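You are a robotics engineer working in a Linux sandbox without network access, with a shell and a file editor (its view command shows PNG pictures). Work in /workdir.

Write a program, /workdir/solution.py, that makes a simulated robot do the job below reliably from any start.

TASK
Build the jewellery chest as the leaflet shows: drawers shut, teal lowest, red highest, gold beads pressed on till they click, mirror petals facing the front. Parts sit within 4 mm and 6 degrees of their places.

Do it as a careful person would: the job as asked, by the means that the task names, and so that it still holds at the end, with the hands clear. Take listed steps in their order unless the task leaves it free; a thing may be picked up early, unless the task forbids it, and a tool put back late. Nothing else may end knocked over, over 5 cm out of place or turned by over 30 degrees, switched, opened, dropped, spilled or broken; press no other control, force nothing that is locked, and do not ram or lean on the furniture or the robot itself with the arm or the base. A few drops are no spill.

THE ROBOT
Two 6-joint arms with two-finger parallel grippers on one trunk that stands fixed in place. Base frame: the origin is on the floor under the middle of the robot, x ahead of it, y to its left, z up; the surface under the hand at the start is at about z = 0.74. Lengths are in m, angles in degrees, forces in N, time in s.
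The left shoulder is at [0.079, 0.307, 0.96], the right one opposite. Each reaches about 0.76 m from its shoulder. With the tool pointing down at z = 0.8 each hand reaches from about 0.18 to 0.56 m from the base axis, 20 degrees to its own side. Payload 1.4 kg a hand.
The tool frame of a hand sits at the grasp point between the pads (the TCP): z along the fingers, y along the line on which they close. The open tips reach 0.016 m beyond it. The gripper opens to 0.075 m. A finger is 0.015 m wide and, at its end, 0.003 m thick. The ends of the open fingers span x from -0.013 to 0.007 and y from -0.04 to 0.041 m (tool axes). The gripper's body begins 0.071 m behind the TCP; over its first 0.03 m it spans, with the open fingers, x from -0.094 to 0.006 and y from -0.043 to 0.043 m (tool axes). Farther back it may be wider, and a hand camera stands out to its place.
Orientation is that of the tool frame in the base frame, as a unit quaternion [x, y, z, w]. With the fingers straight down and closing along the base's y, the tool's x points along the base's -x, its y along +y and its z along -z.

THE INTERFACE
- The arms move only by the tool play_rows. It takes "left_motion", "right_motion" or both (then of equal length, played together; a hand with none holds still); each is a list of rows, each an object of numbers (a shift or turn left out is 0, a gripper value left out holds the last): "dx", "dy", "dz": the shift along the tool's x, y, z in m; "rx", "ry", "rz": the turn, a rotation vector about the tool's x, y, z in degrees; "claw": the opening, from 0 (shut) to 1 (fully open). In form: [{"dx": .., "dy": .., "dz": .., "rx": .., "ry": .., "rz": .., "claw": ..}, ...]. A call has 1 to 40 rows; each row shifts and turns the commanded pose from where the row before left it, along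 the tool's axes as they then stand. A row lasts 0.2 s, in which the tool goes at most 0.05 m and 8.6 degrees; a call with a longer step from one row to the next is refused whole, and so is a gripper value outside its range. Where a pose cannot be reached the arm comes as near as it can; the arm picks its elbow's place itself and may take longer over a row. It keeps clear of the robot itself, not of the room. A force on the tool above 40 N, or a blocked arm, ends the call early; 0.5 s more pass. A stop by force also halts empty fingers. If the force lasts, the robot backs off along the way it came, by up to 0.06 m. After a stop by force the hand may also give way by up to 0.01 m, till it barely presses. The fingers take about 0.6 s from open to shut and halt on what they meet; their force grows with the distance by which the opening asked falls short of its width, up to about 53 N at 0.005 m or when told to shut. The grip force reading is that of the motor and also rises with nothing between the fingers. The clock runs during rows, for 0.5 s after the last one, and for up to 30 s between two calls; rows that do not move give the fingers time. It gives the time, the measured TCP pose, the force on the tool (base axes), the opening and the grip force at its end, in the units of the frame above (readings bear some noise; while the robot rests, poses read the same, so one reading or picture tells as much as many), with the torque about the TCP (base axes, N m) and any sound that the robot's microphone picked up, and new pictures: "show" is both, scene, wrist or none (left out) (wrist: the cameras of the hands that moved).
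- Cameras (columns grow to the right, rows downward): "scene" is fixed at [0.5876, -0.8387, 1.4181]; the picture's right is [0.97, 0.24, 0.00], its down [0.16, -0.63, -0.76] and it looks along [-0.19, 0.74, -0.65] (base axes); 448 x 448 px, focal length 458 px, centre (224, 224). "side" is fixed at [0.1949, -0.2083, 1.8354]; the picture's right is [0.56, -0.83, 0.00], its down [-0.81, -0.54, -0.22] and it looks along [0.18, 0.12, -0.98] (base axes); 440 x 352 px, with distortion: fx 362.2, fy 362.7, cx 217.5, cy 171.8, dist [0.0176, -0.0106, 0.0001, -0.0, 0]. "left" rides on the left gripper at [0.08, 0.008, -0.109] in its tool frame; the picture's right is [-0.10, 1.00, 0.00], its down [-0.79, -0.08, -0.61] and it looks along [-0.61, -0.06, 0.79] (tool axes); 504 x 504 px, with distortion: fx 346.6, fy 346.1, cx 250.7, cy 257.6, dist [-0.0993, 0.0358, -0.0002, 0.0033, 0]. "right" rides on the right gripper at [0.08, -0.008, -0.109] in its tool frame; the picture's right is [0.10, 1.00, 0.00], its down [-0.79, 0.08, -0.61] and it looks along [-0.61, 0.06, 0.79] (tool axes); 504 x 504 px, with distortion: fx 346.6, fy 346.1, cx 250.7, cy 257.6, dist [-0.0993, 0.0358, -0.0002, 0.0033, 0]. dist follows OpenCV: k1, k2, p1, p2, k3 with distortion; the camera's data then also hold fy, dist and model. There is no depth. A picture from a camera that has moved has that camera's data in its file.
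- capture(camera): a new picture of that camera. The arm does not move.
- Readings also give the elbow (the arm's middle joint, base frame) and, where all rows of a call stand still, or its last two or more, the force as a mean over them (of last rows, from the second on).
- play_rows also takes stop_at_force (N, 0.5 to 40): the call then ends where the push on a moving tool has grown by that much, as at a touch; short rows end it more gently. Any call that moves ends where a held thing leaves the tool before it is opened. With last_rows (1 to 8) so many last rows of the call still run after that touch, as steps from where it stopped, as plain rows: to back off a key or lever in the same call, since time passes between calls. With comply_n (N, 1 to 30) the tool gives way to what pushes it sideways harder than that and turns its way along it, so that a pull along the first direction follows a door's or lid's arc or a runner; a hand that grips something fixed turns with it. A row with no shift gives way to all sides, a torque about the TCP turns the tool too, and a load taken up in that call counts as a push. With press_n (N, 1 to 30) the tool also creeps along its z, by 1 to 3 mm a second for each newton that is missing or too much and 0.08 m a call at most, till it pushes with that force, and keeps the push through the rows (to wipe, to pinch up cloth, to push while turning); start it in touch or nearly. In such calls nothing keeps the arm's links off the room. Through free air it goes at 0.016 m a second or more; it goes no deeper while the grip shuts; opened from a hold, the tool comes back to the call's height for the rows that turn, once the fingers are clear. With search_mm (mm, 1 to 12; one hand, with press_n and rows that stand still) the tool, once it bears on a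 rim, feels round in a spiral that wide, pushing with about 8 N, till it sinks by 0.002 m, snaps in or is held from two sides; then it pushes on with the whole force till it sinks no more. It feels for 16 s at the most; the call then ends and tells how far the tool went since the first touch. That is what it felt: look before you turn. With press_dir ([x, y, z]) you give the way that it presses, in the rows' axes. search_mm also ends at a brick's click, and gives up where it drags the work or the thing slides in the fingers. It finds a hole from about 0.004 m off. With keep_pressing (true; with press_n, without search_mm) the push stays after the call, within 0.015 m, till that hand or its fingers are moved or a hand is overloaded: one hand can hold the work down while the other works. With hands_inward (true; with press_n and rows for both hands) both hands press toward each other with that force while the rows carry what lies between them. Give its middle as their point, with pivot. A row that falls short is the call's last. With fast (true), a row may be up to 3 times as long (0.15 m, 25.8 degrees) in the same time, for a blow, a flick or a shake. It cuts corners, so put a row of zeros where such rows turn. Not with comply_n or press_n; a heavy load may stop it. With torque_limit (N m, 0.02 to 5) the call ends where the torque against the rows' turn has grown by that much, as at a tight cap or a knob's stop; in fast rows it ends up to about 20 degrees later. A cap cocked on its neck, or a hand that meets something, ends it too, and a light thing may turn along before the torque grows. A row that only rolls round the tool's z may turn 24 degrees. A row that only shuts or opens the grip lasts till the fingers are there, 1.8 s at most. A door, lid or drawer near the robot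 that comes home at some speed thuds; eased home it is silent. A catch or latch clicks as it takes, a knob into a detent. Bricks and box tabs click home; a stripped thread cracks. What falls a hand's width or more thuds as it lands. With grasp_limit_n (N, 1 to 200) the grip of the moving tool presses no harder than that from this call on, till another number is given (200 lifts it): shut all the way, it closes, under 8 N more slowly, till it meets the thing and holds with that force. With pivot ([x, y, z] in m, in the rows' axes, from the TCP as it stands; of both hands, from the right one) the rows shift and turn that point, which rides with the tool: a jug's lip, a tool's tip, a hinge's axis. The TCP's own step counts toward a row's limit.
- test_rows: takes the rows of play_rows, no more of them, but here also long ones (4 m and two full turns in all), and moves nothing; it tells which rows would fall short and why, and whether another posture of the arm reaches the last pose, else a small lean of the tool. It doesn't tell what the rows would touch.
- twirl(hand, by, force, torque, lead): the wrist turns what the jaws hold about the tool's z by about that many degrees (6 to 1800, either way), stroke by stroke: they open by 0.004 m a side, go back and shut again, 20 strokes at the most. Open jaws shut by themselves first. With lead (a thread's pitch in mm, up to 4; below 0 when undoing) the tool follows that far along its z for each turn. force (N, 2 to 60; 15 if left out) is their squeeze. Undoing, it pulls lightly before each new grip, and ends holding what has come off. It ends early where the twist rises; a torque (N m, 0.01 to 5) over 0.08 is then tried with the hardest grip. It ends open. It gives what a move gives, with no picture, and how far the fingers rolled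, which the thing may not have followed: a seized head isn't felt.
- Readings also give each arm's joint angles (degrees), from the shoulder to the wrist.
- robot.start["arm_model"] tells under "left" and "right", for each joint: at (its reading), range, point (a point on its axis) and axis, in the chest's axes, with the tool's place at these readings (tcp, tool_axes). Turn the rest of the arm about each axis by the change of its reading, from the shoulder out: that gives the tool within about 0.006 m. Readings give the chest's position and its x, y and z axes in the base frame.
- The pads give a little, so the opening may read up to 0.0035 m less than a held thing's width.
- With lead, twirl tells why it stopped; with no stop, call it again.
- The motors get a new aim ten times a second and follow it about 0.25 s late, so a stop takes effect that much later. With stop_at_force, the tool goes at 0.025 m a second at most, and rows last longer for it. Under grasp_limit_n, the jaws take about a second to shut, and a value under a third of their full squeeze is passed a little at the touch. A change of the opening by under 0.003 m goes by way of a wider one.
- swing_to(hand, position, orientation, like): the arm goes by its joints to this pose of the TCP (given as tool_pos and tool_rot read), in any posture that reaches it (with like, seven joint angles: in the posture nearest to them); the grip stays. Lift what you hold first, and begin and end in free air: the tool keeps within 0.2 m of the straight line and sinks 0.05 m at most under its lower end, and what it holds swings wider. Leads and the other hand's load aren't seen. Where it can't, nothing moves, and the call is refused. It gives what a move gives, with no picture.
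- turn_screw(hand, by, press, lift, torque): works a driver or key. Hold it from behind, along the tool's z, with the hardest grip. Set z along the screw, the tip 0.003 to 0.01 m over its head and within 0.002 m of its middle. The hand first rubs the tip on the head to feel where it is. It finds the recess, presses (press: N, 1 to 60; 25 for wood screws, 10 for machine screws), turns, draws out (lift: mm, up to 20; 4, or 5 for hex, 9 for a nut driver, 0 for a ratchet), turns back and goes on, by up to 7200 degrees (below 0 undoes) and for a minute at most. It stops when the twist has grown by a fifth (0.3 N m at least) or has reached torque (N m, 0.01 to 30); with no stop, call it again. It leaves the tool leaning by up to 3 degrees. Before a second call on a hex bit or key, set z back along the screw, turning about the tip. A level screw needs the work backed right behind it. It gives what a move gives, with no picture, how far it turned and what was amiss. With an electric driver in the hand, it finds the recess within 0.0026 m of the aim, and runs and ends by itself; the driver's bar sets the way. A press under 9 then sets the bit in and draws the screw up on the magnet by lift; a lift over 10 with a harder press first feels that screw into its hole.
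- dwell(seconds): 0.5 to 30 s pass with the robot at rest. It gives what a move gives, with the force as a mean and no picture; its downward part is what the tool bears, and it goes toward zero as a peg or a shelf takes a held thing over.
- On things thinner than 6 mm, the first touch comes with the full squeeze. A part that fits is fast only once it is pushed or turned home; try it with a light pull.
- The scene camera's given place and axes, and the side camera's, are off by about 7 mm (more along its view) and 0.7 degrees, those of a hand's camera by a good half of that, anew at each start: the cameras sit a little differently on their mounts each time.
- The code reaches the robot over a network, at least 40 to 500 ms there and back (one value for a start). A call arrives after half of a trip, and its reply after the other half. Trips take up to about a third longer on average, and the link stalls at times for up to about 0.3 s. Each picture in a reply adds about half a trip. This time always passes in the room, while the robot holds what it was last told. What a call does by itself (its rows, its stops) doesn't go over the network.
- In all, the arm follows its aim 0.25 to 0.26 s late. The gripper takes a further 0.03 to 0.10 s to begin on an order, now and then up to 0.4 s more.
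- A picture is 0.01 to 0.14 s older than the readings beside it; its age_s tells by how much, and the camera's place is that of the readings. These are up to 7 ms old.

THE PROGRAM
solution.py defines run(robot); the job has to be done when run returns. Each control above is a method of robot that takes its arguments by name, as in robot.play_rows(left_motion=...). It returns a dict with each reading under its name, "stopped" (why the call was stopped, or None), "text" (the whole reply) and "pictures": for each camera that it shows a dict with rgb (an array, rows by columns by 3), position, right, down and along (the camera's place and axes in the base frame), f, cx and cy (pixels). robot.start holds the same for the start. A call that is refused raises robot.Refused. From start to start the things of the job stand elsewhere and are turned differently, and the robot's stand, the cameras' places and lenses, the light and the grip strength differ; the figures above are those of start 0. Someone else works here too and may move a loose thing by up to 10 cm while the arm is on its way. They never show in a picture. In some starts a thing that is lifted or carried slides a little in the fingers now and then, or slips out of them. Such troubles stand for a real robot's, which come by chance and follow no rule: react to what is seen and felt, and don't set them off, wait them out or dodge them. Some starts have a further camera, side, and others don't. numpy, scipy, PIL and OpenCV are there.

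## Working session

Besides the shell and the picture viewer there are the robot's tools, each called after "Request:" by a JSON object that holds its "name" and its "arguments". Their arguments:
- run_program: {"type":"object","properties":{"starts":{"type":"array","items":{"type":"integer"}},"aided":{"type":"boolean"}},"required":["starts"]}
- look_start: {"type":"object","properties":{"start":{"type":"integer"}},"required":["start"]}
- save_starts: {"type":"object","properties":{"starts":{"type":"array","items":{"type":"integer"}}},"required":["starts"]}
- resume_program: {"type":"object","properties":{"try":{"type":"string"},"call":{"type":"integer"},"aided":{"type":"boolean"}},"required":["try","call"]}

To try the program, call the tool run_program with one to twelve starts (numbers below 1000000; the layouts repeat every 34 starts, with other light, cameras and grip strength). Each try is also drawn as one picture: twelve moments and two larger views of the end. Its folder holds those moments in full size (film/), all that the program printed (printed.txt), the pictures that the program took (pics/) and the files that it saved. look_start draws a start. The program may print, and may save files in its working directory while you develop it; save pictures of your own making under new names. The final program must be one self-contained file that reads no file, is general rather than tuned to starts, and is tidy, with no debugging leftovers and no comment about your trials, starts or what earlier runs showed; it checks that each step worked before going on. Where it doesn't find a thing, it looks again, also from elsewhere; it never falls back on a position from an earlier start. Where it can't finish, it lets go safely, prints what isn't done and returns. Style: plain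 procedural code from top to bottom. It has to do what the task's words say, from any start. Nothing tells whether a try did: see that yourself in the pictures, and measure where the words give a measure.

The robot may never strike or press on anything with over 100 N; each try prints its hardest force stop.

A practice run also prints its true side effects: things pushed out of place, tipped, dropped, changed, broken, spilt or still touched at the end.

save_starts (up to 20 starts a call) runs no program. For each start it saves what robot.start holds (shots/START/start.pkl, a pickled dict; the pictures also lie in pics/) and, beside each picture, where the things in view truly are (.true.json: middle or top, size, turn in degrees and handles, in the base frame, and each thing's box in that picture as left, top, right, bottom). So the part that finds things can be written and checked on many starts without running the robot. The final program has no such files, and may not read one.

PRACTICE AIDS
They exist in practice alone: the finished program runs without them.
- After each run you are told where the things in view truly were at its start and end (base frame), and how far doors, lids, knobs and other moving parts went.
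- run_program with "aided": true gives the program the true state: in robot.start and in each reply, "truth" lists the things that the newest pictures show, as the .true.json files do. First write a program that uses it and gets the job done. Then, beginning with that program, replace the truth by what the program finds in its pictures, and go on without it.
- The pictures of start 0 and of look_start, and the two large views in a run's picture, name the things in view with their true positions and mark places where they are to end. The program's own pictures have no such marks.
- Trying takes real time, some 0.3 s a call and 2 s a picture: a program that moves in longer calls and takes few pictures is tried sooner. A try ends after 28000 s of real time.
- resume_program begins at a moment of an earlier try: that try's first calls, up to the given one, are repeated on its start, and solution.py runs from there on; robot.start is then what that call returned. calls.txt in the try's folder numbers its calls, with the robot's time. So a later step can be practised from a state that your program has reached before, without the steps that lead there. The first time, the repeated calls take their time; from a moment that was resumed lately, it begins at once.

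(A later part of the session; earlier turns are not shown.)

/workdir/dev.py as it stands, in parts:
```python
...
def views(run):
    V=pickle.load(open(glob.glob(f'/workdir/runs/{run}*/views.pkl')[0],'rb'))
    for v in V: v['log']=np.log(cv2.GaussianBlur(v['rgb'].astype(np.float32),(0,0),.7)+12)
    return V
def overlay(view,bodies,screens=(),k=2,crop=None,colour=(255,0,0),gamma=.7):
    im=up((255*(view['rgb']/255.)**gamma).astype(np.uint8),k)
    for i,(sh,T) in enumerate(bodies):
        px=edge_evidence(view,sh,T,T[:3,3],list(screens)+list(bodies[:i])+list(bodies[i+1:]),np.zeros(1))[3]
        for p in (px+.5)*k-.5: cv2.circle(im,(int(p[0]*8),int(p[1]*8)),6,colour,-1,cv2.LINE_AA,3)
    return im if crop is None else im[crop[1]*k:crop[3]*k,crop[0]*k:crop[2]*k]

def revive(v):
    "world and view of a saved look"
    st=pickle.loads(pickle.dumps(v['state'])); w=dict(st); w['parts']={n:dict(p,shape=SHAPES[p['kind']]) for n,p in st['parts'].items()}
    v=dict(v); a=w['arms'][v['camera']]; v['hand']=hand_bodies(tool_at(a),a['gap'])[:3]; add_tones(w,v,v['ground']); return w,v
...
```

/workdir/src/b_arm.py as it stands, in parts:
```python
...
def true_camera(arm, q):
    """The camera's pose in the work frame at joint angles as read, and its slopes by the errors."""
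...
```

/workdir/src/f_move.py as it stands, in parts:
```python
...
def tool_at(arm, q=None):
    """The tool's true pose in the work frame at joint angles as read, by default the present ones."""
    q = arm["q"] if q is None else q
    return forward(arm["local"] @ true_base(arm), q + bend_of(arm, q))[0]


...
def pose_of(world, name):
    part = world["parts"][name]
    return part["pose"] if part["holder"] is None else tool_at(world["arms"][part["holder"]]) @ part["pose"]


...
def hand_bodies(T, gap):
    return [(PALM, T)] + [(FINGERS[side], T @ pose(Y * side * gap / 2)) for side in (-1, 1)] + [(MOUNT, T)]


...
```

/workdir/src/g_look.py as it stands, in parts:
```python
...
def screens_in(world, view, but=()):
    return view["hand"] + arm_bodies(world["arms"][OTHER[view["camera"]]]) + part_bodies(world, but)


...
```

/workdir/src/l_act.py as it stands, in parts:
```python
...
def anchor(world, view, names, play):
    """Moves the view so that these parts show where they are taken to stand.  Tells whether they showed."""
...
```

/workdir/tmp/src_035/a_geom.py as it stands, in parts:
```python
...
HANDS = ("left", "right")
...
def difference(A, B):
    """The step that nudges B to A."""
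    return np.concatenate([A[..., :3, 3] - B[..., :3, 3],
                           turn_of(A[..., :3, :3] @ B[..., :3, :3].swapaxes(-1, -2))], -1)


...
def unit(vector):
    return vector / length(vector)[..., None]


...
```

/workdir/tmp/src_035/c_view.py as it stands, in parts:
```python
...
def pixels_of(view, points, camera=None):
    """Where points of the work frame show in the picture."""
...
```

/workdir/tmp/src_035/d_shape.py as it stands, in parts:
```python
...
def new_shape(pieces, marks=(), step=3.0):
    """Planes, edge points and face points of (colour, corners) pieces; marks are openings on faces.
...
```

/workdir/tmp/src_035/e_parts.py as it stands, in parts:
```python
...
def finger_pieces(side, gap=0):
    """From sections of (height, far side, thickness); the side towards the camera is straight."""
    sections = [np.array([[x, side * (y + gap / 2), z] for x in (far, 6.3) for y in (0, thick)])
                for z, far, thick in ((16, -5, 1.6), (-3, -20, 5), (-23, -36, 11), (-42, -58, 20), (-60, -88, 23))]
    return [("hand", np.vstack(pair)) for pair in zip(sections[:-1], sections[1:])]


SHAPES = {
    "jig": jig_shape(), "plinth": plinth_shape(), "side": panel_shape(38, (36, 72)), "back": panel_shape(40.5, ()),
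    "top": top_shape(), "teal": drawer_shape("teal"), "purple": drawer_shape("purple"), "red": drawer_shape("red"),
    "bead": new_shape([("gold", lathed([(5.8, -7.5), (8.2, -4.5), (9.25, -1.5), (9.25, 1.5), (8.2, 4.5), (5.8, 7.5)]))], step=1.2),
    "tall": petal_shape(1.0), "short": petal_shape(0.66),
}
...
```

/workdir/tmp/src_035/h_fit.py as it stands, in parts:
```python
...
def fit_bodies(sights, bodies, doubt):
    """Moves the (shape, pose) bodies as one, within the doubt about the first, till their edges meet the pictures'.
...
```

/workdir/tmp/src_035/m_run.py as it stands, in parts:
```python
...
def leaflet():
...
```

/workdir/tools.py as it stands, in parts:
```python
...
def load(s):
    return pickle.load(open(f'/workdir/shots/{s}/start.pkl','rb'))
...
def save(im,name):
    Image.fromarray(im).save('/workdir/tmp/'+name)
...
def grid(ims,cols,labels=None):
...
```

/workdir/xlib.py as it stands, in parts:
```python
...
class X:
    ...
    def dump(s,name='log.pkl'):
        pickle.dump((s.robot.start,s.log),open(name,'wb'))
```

```bash
cd /workdir && cat > tmp/beads.py <<'EOF'
"collects bead aims: own view + other view"
exec(open('/workdir/dev.py').read())
import re
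C=[]
for d in sorted(glob.glob('/workdir/runs/03[4-9]*')+glob.glob('/workdir/runs/04*')):
    try: L=open(d+'/log.txt').read().split('\n')
    except: continue
    V=None; job=None
    for i,l in enumerate(L):
        if '=====' in l: job=l.split('===== ')[1]
        m=re.match(r'\s*\d+ fit (\d+) (\d+) bead (.*)',l)
        if m:
            V=V or views(d.split('/')[-1]); tip=[x.split('tip ')[1] for x in L[i:i+14] if 'tip' in x][:1]
            C.append((d.split('/')[-1],job,[V[int(m[1])],V[int(m[2])]],m[3],tip))
pickle.dump(C,open('/workdir/tmp/beads.pkl','wb')); print(len(C))
EOF
python tmp/beads.py; cat > tmp/t42.py <<'EOF'
exec(open('/workdir/dev.py').read())
C=pickle.load(open('/workdir/tmp/beads.pkl','rb')); J=leaflet(); ims=[]
for run,name,vs,old,tip in C:
    w,other=revive(vs[1]); _,own=revive(vs[0]); job=J[name]
    for h in HANDS: pass
    w0=w; hand=own['camera']
    a1=anchor(w,other,job['on'],job['play'])
    T0=pose_of(w,name); own['pose']=true_camera(w['arms'][hand],w['arms'][hand]['q'])[0]; own['pose']=w['arms'][hand]['local']@own['pose']; own['hand']=hand_bodies(tool_at(w['arms'][hand]),w['arms'][hand]['gap'])[:3]
    ray=unit(T0[:3,3]-own['pose'][:3,3]); D=np.zeros((6,6)); sh=SHAPES['bead']
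    D[:3,:3]=1.5**2*(np.eye(3)-.96*np.outer(ray,ray))
    T1,s1=fit_bodies([(own,screens_in(w,own,[name]))],[(sh,T0)],D)
    D[:3,:3]=.5**2*np.eye(3)+2.5**2*np.outer(ray,ray)
    T2,s2=fit_bodies([(other,screens_in(w,other,[name]))],[(sh,T1)],D)
    print(run[1:],name[:3],old,tip,'| own',difference(T1,T0)[:3].round(1),'%.2f'%s1,'other',difference(T2,T1)[:3].round(1),'%.2f'%s2,'tot',difference(T2,T0)[:3].round(1))
    for v,T in((own,T1),(other,T2)):
        c=pixels_of(v,T[None,:3,3])[0]; x,y=np.clip(c,32,472).astype(int)
        ims.append(overlay(v,[(sh,T)],screens_in(w,v,[name]),3,(x-32,y-32,x+32,y+32),(0,255,0)))
save(grid(ims,8),'a.png')
EOF
python tmp/t42.py
```

```text
25
34_start70 fir [-0.9 -0.1 -0.1 0 0 0] 0.74 ['[7.5 -1.2 0.1]'] | own [-0.  -0.1  0.1] 0.69 other [-0.9 -0.1  0.2] 0.56 tot [-0.9 -0.2  0.3]
34_start70 sec [-2.7 0 0.8 0 0 0] 0.68 ['[4.5 0.9 0.3]'] | own [-0.4  0.9  0.7] 0.84 other [-4.3 -1.1 -0.6] 0.77 tot [-4.7 -0.2  0.1]
34_start70 sec [0.9 0.5 -0.2 0 0 0] 0.78 ['[8 -0.6 0.2]'] | own [ 0.6 -0.9 -1.5] 0.71 other [0.6 0.1 1. ] 0.89 tot [ 1.2 -0.8 -0.6]
34_start70 thi [-2.3 0.1 1 0 0 0] 0.57 ['[6.4 0.1 -1.4]'] | own [-0.4  0.1  1.1] 0.80 other [-4. -1. -1.] 0.66 tot [-4.4 -1.   0. ]
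34_start70 thi [-0.7 -0.6 -0.8 0 0 0] 0.75 ['[7.5 0.1 -0.3]'] | own [ 0.3 -0.4 -0.4] 0.80 other [-1.1 -0.3 -1.1] 0.77 tot [-0.8 -0.6 -1.5]
34_start72 fir [-1.7 0.1 0.1 0 0 0] 0.82 ['[4.1 -0.1 -0.5]'] | own [-0.1  0.   0.2] 0.78 other [-2.5 -0.2  0.1] 0.75 tot [-2.6 -0.2  0.2]
34_start72 sec [-3.2 -1.1 -0.8 0 0 0] 0.83 ['[7.3 0.2 0.5]'] | own [ 0.1 -0.3 -0.2] 0.79 other [-3.7 -1.  -0.9] 0.90 tot [-3.6 -1.3 -1.1]
34_start72 thi [-1.8 0.1 0.8 0 0 0] 0.72 ['[6.8 0.3 -0.5]'] | own [-0.5 -0.   1.3] 0.83 other [-1.5 -0.1 -0.9] 0.66 tot [-2.  -0.1  0.5]
34_start72 thi [-0.1 0.1 0.3 0 0 0] 0.57 ['[7.9 0.6 0.7]'] | own [ 0.  -0.1 -0. ] 0.73 other [0. 0. 0.] 0.00 tot [ 0.  -0.1 -0. ]
34_start72 thi [-1 -0.1 -0.8 0 0 0] 0.61 ['[7 -0.1 0.5]'] | own [ 0.1 -0.2 -0.3] 0.57 other [0. 0. 0.] 0.00 tot [ 0.1 -0.2 -0.3]
35_start109 fir [-0.8 0.1 -0.8 0 0 0] 0.77 ['[7.7 0.5 -0.3]'] | own [-0.1  0.1 -0.7] 0.64 other [0. 0. 0.] 0.00 tot [-0.1  0.1 -0.7]
35_start109 sec [-2.6 -0.1 -0.2 0 0 0] 0.80 ['[8 -0.7 0.1]'] | own [-0.2  0.4  0.3] 0.78 other [-2.9 -0.8 -0.5] 0.83 tot [-3.1 -0.4 -0.2]
35_start109 thi [-2.4 -0.1 -0.3 0 0 0] 0.71 ['[7.2 -0.5 -0.6]'] | own [-0.4 -0.3  0.8] 0.72 other [-2.3 -0.1 -1.2] 0.75 tot [-2.7 -0.4 -0.4]
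35_start40 fir [0.1 0.1 -0.9 0 0 0] 0.76 ['[8.3 0.5 -0.5]'] | own [-0.1 -0.2 -0.4] 0.76 other [ 0.2  0.2 -0.3] 0.86 tot [ 0.2  0.  -0.7]
35_start40 sec [-1.3 0 -0.3 0 0 0] 0.83 ['[6.3 0.6 1.1]'] | own [-0.1  0.2 -0.1] 0.78 other [-1.5 -0.3 -0. ] 0.93 tot [-1.5 -0.  -0.1]
35_start40 thi [-2.9 -0.3 -1 0 0 0] 0.86 ['[9 -0.5 1.4]'] | own [ 0.1 -0.  -0.2] 0.84 other [-3.1 -0.7 -0.6] 0.96 tot [-3.  -0.7 -0.8]
35_start44 fir [0 -0.1 -0.2 0 0 0] 0.62 ['[8 -0.7 -0.1]'] | own [-0.   0.2  0.3] 0.67 other [0. 0. 0.] 0.00 tot [-0.   0.2  0.3]
35_start44 sec [-2.3 -0.8 -0.3 0 0 0] 0.72 ['[7.5 0.2 0.4]'] | own [-0.3  0.4  0.1] 0.77 other [0. 0. 0.] 0.00 tot [-0.3  0.4  0.1]
35_start44 thi [-0.3 0.5 0.7 0 0 0] 0.85 ['[8 -0.3 0.8]'] | own [-0.4  0.3  0.5] 0.91 other [0.1 0.1 0.8] 0.85 tot [-0.3  0.4  1.3]
36_start106 fir [-2 -0.1 -0.2 0 0 0] 0.74 ['[6.3 0.8 -0.3]'] | own [-0.  -0.2 -0.1] 0.77 other [-3.5 -0.3 -0.1] 0.69 tot [-3.5 -0.5 -0.2]
36_start106 sec [-0.7 0.6 0.7 0 0 0] 0.72 ['[5.4 0 0.3]'] | own [-0.3  0.7  0.7] 0.91 other [-5.1 -1.4 -0.9] 0.76 tot [-5.5 -0.8 -0.2]
36_start106 thi [-1.5 0.1 0 0 0 0] 0.72 ['[7.4 0.7 -0.1]'] | own [-0.2  0.2  0.6] 0.84 other [-1.4 -0.2 -0.1] 0.55 tot [-1.6  0.   0.5]
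36_start129 fir [-0.4 -0.2 -0.6 0 0 0] 0.84 ['[2.7 -1.8 -2.8]'] | own [-0.1 -0.2 -0.4] 0.72 other [-0.5 -0.2  0.3] 0.92 tot [-0.5 -0.4 -0.1]
36_start129 sec [-2.2 0 0.7 0 0 0] 0.76 ['[4 0.1 -1.7]'] | own [-0.3  0.2  1.1] 0.90 other [-2.4 -0.1 -0.5] 0.59 tot [-2.7  0.   0.7]
36_start129 thi [0.2 0 0.3 0 0 0] 0.57 ['[7.7 0.4 0.7]'] | own [-0.1  0.1  0.2] 0.88 other [-4.3 -1.1 -1.3] 0.80 tot [-4.4 -1.  -1.1]
```

View /workdir/tmp/a.png

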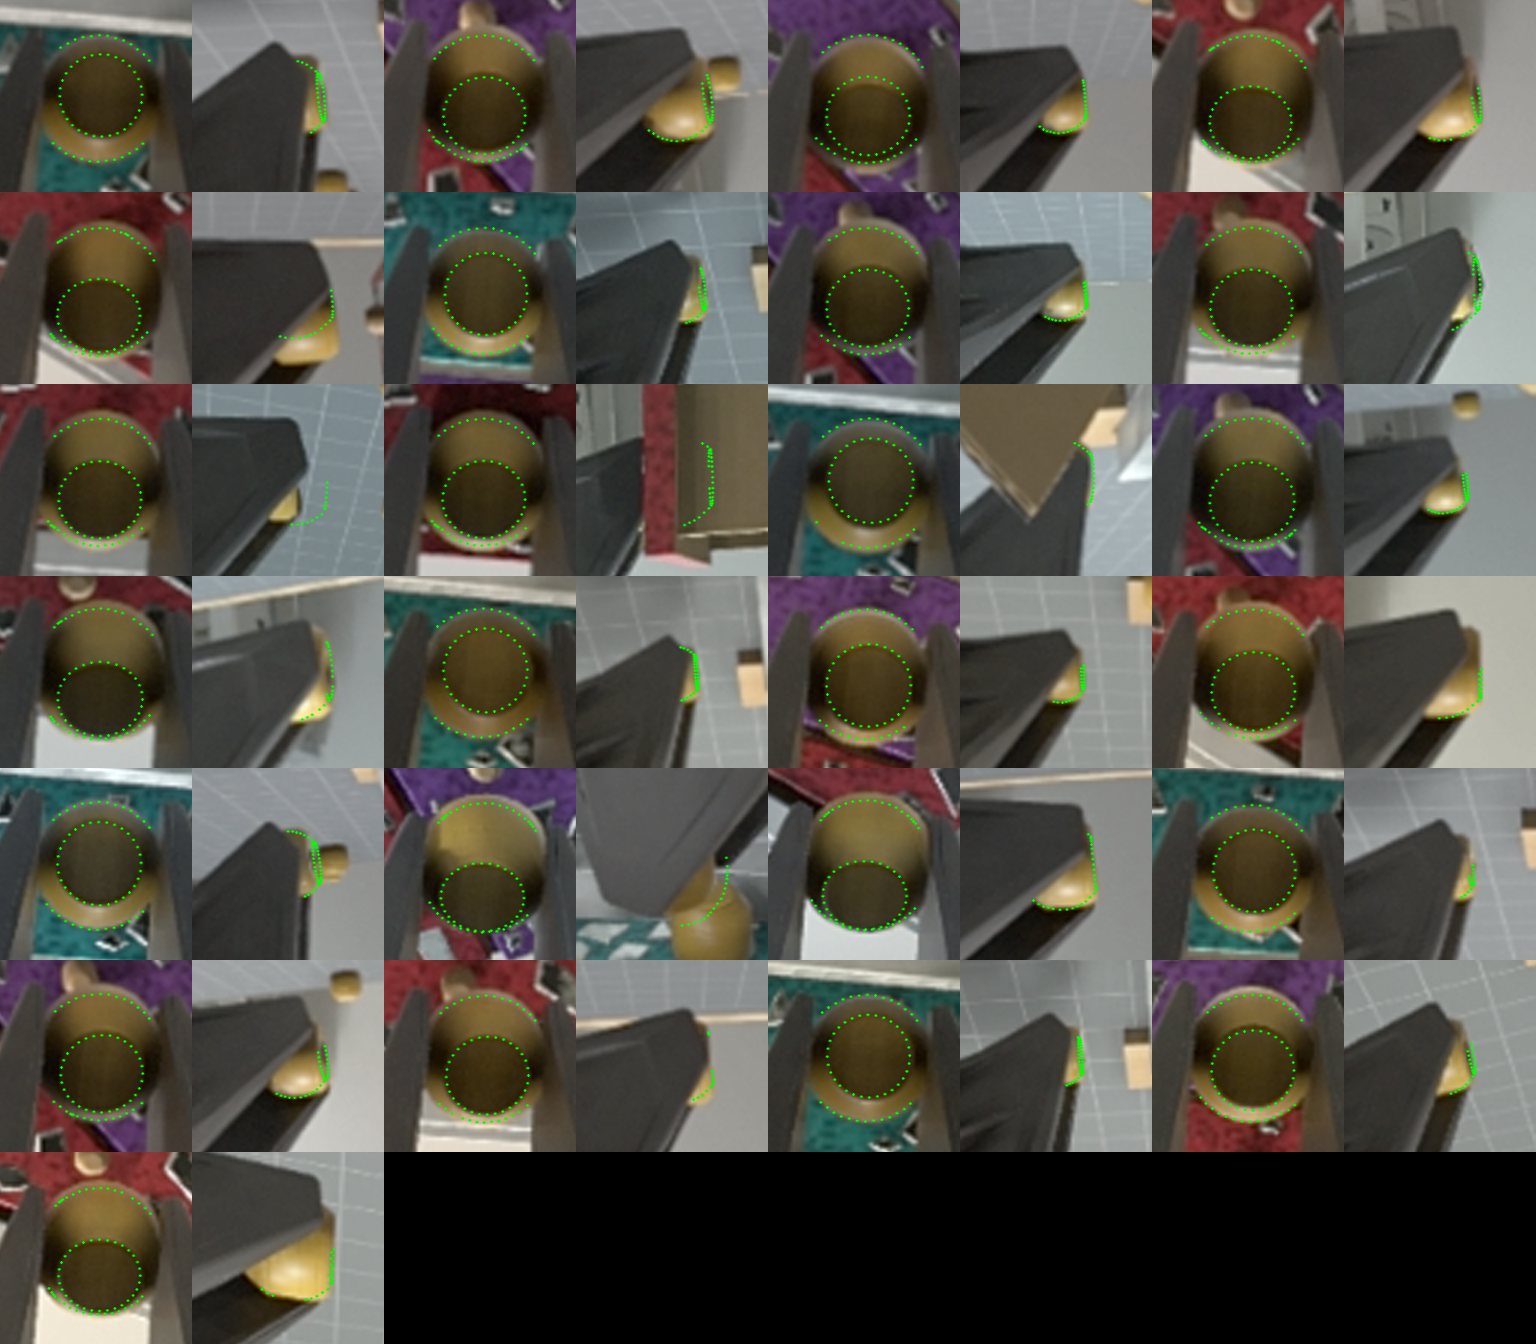

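```bash
cd /workdir && cat > tmp/t43.py <<'EOF'
exec(open('/workdir/dev.py').read())
C=pickle.load(open('/workdir/tmp/beads.pkl','rb')); J=leaflet(); ims=[]
PEG=new_shape([('card',SHAPES['teal']['pieces'][3])],step=0.8)
k=PEG['edges'][:,0,0]<-6; PEG['edges'],PEG['edge colours']=PEG['edges'][k],PEG['edge colours'][k]
def tips_of(gap):
    t=new_shape([p for s in(-1,1) for p in finger_pieces(s,gap)[:2]],step=1.5); k=t['edges'][:,0,2]>-20
    t['edges'],t['edge colours']=t['edges'][k],t['edge colours'][k]; return t
for run,name,vs,old,tip in C:
    w,other=revive(vs[1]); _,own=revive(vs[0]); job=J[name]; hand=own['camera']; arm=w['arms'][hand]
    a1=anchor(w,other,job['on'],job['play'])
    T0=pose_of(w,name); own['pose']=arm['local']@true_camera(arm,arm['q'])[0]; own['hand']=hand_bodies(tool_at(arm),arm['gap'])[:3]
    P=w['parts'][job['on'][0]]['pose']; pg=[]
    for v in(own,other):
        r=unit(job['mouth']-v['pose'][:3,3]); D=np.zeros((6,6)); D[:3,:3]=1.2**2*(np.eye(3)-.99*np.outer(r,r))
        Tp,sp=fit_bodies([(v,screens_in(w,v,job['on']))],[(PEG,P)],D); pg.append('%s %.2f'%(difference(Tp,P)[:3].round(1),sp))
        c=pixels_of(v,job['mouth'][None])[0]; x,y=np.clip(c,24,480).astype(int)
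        ims.append(overlay(v,[(PEG,P)],screens_in(w,v,job['on']),4,(x-24,y-24,x+24,y+24),(0,255,0)))
    ray=unit(T0[:3,3]-own['pose'][:3,3]); D=np.zeros((6,6)); sh=SHAPES['bead']
    D[:3,:3]=.7**2*np.eye(3)+3**2*np.outer(ray,ray); tool=tool_at(arm)
    T2,s2=fit_bodies([(other,other['hand'])],[(tips_of(arm['gap']),tool)],D)
    print(run[1:],name[:3],tip,'peg',*pg,'| tips',difference(T2,tool)[:3].round(1),'%.2f'%s2,'ray',ray.round(1))
save(grid(ims,8),'a.png')
EOF
python tmp/t43.py
```

```text
34_start70 fir ['[7.5 -1.2 0.1]'] peg [0. 0. 0.] 0.00 [ 0.2 -0.   0. ] 0.80 | tips [ 0.4  0.4 -1. ] 0.72 ray [ 1.   0.  -0.1]
34_start70 sec ['[4.5 0.9 0.3]'] peg [-0.1  0.6 -0.5] 0.58 [ 0.3 -0.   0.1] 0.88 | tips [-1.3 -0.3 -0.2] 0.62 ray [0.9 0.3 0.2]
34_start70 sec ['[8 -0.6 0.2]'] peg [0. 0. 0.] 0.00 [1.3 0.1 0.8] 0.92 | tips [1.4 0.3 0.6] 0.75 ray [0.9 0.3 0.2]
34_start70 thi ['[6.4 0.1 -1.4]'] peg [-0.3  0.9  0.1] 0.76 [ 0.6 -0.   0.1] 0.85 | tips [-1.5 -0.4  0.5] 0.67 ray [0.9 0.3 0.4]
34_start70 thi ['[7.5 0.1 -0.3]'] peg [0. 0. 0.] 0.00 [-2.4 -0.6  1. ] 0.44 | tips [1.2 0.2 0.7] 0.40 ray [0.9 0.3 0.4]
34_start72 fir ['[4.1 -0.1 -0.5]'] peg [0. 0. 0.] 0.00 [ 0.3 -0.3  0.5] 0.87 | tips [-1.   0.4 -0.7] 0.68 ray [1.  0.1 0.1]
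34_start72 sec ['[7.3 0.2 0.5]'] peg [ 0.1 -0.4  0.1] 0.63 [ 0.5 -0.   0.2] 1.00 | tips [-0.2 -0.  -0.3] 0.66 ray [0.9 0.3 0.2]
34_start72 thi ['[6.8 0.3 -0.5]'] peg [-0.5 -0.4  1.8] 0.92 [ 0.4 -0.   0.2] 1.00 | tips [ 0.9  0.1 -1.1] 0.78 ray [0.9 0.1 0.3]
34_start72 thi ['[7.9 0.6 0.7]'] peg [0. 0. 0.] 0.00 [-4.6 -0.8  0.2] 1.00 | tips [-2.9 -0.4 -0.4] 0.74 ray [0.9 0.1 0.3]
34_start72 thi ['[7 -0.1 0.5]'] peg [ 0.1  2.2 -0.7] 0.34 [ 3.3 -0.3  3.8] 0.59 | tips [-4.6 -0.2 -1.1] 0.46 ray [0.9 0.  0.3]
35_start109 fir ['[7.7 0.5 -0.3]'] peg [0. 0. 0.] 0.00 [0.5 0.  0.3] 0.89 | tips [ 1.9  0.5 -1.2] 0.56 ray [ 1.   0.1 -0.1]
35_start109 sec ['[8 -0.7 0.1]'] peg [0. 0. 0.] 0.00 [ 0.3 -0.   0.4] 0.85 | tips [-1.2 -0.3  0.4] 0.72 ray [0.9 0.3 0.2]
35_start109 thi ['[7.2 -0.5 -0.6]'] peg [-0.2  0.1  0.4] 0.67 [ 0.2 -0.   0.1] 1.00 | tips [-0.7  0.  -0.8] 0.82 ray [0.9 0.1 0.5]
35_start40 fir ['[8.3 0.5 -0.5]'] peg [0. 0. 0.] 0.00 [-0.4  1.3 -1.9] 0.64 | tips [ 2.3  0.3 -0.3] 0.79 ray [ 1.   0.1 -0.1]
35_start40 sec ['[6.3 0.6 1.1]'] peg [0. 0. 0.] 0.00 [ 0.2 -0.1  0.2] 0.94 | tips [ 0.9  0.2 -0.1] 0.71 ray [1.  0.1 0.2]
35_start40 thi ['[9 -0.5 1.4]'] peg [ 0.1 -0.2 -0.3] 0.58 [ 0.1 -0.   0.1] 0.89 | tips [ 0.4  0.1 -0.8] 0.68 ray [0.9 0.2 0.3]
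35_start44 fir ['[8 -0.7 -0.1]'] peg [0. 0. 0.] 0.00 [ 0.4 -0.   0.2] 0.73 | tips [-0.4  0.1 -0.5] 0.78 ray [ 1.   0.  -0.1]
35_start44 sec ['[7.5 0.2 0.4]'] peg [ 0.1 -0.  -0.3] 0.69 [ 1.2 -0.1  0.8] 0.80 | tips [-0.1 -0.9  0.2] 0.57 ray [0.8 0.5 0.3]
35_start44 thi ['[8 -0.3 0.8]'] peg [ 0.  -0.1  0. ] 0.87 [1.4 0.1 0.5] 0.98 | tips [2.3 0.8 1.3] 0.64 ray [0.8 0.3 0.5]
36_start106 fir ['[6.3 0.8 -0.3]'] peg [0. 0. 0.] 0.00 [ 0.2 -0.1  0.1] 0.62 | tips [-0.6  0.2 -0.4] 0.80 ray [1.  0.1 0. ]
36_start106 sec ['[5.4 0 0.3]'] peg [-0.3  1.2 -0.2] 0.50 [ 0.3 -0.   0.2] 0.61 | tips [-2.1 -0.6  0.4] 0.65 ray [0.9 0.3 0.2]
36_start106 thi ['[7.4 0.7 -0.1]'] peg [0. 0. 0.] 0.00 [1.6 0.1 0.6] 0.94 | tips [-0.1 -0.2  0.7] 0.63 ray [0.9 0.1 0.3]
36_start129 fir ['[2.7 -1.8 -2.8]'] peg [0. 0. 0.] 0.00 [ 1.6 -0.1  0.1] 0.68 | tips [ 0.9  0.3 -0.3] 0.76 ray [ 1.   0.1 -0.1]
36_start129 sec ['[4 0.1 -1.7]'] peg [0. 0. 0.] 0.00 [-0.1 -0.   0. ] 0.88 | tips [-0.2  0.1 -0.2] 0.73 ray [1.  0.1 0.2]
36_start129 thi ['[7.7 0.4 0.7]'] peg [ 0.1  0.1 -0.2] 0.75 [-0.  -0.   0.1] 1.00 | tips [-0.8  0.2 -0.9] 0.65 ray [0.9 0.2 0.4]
```

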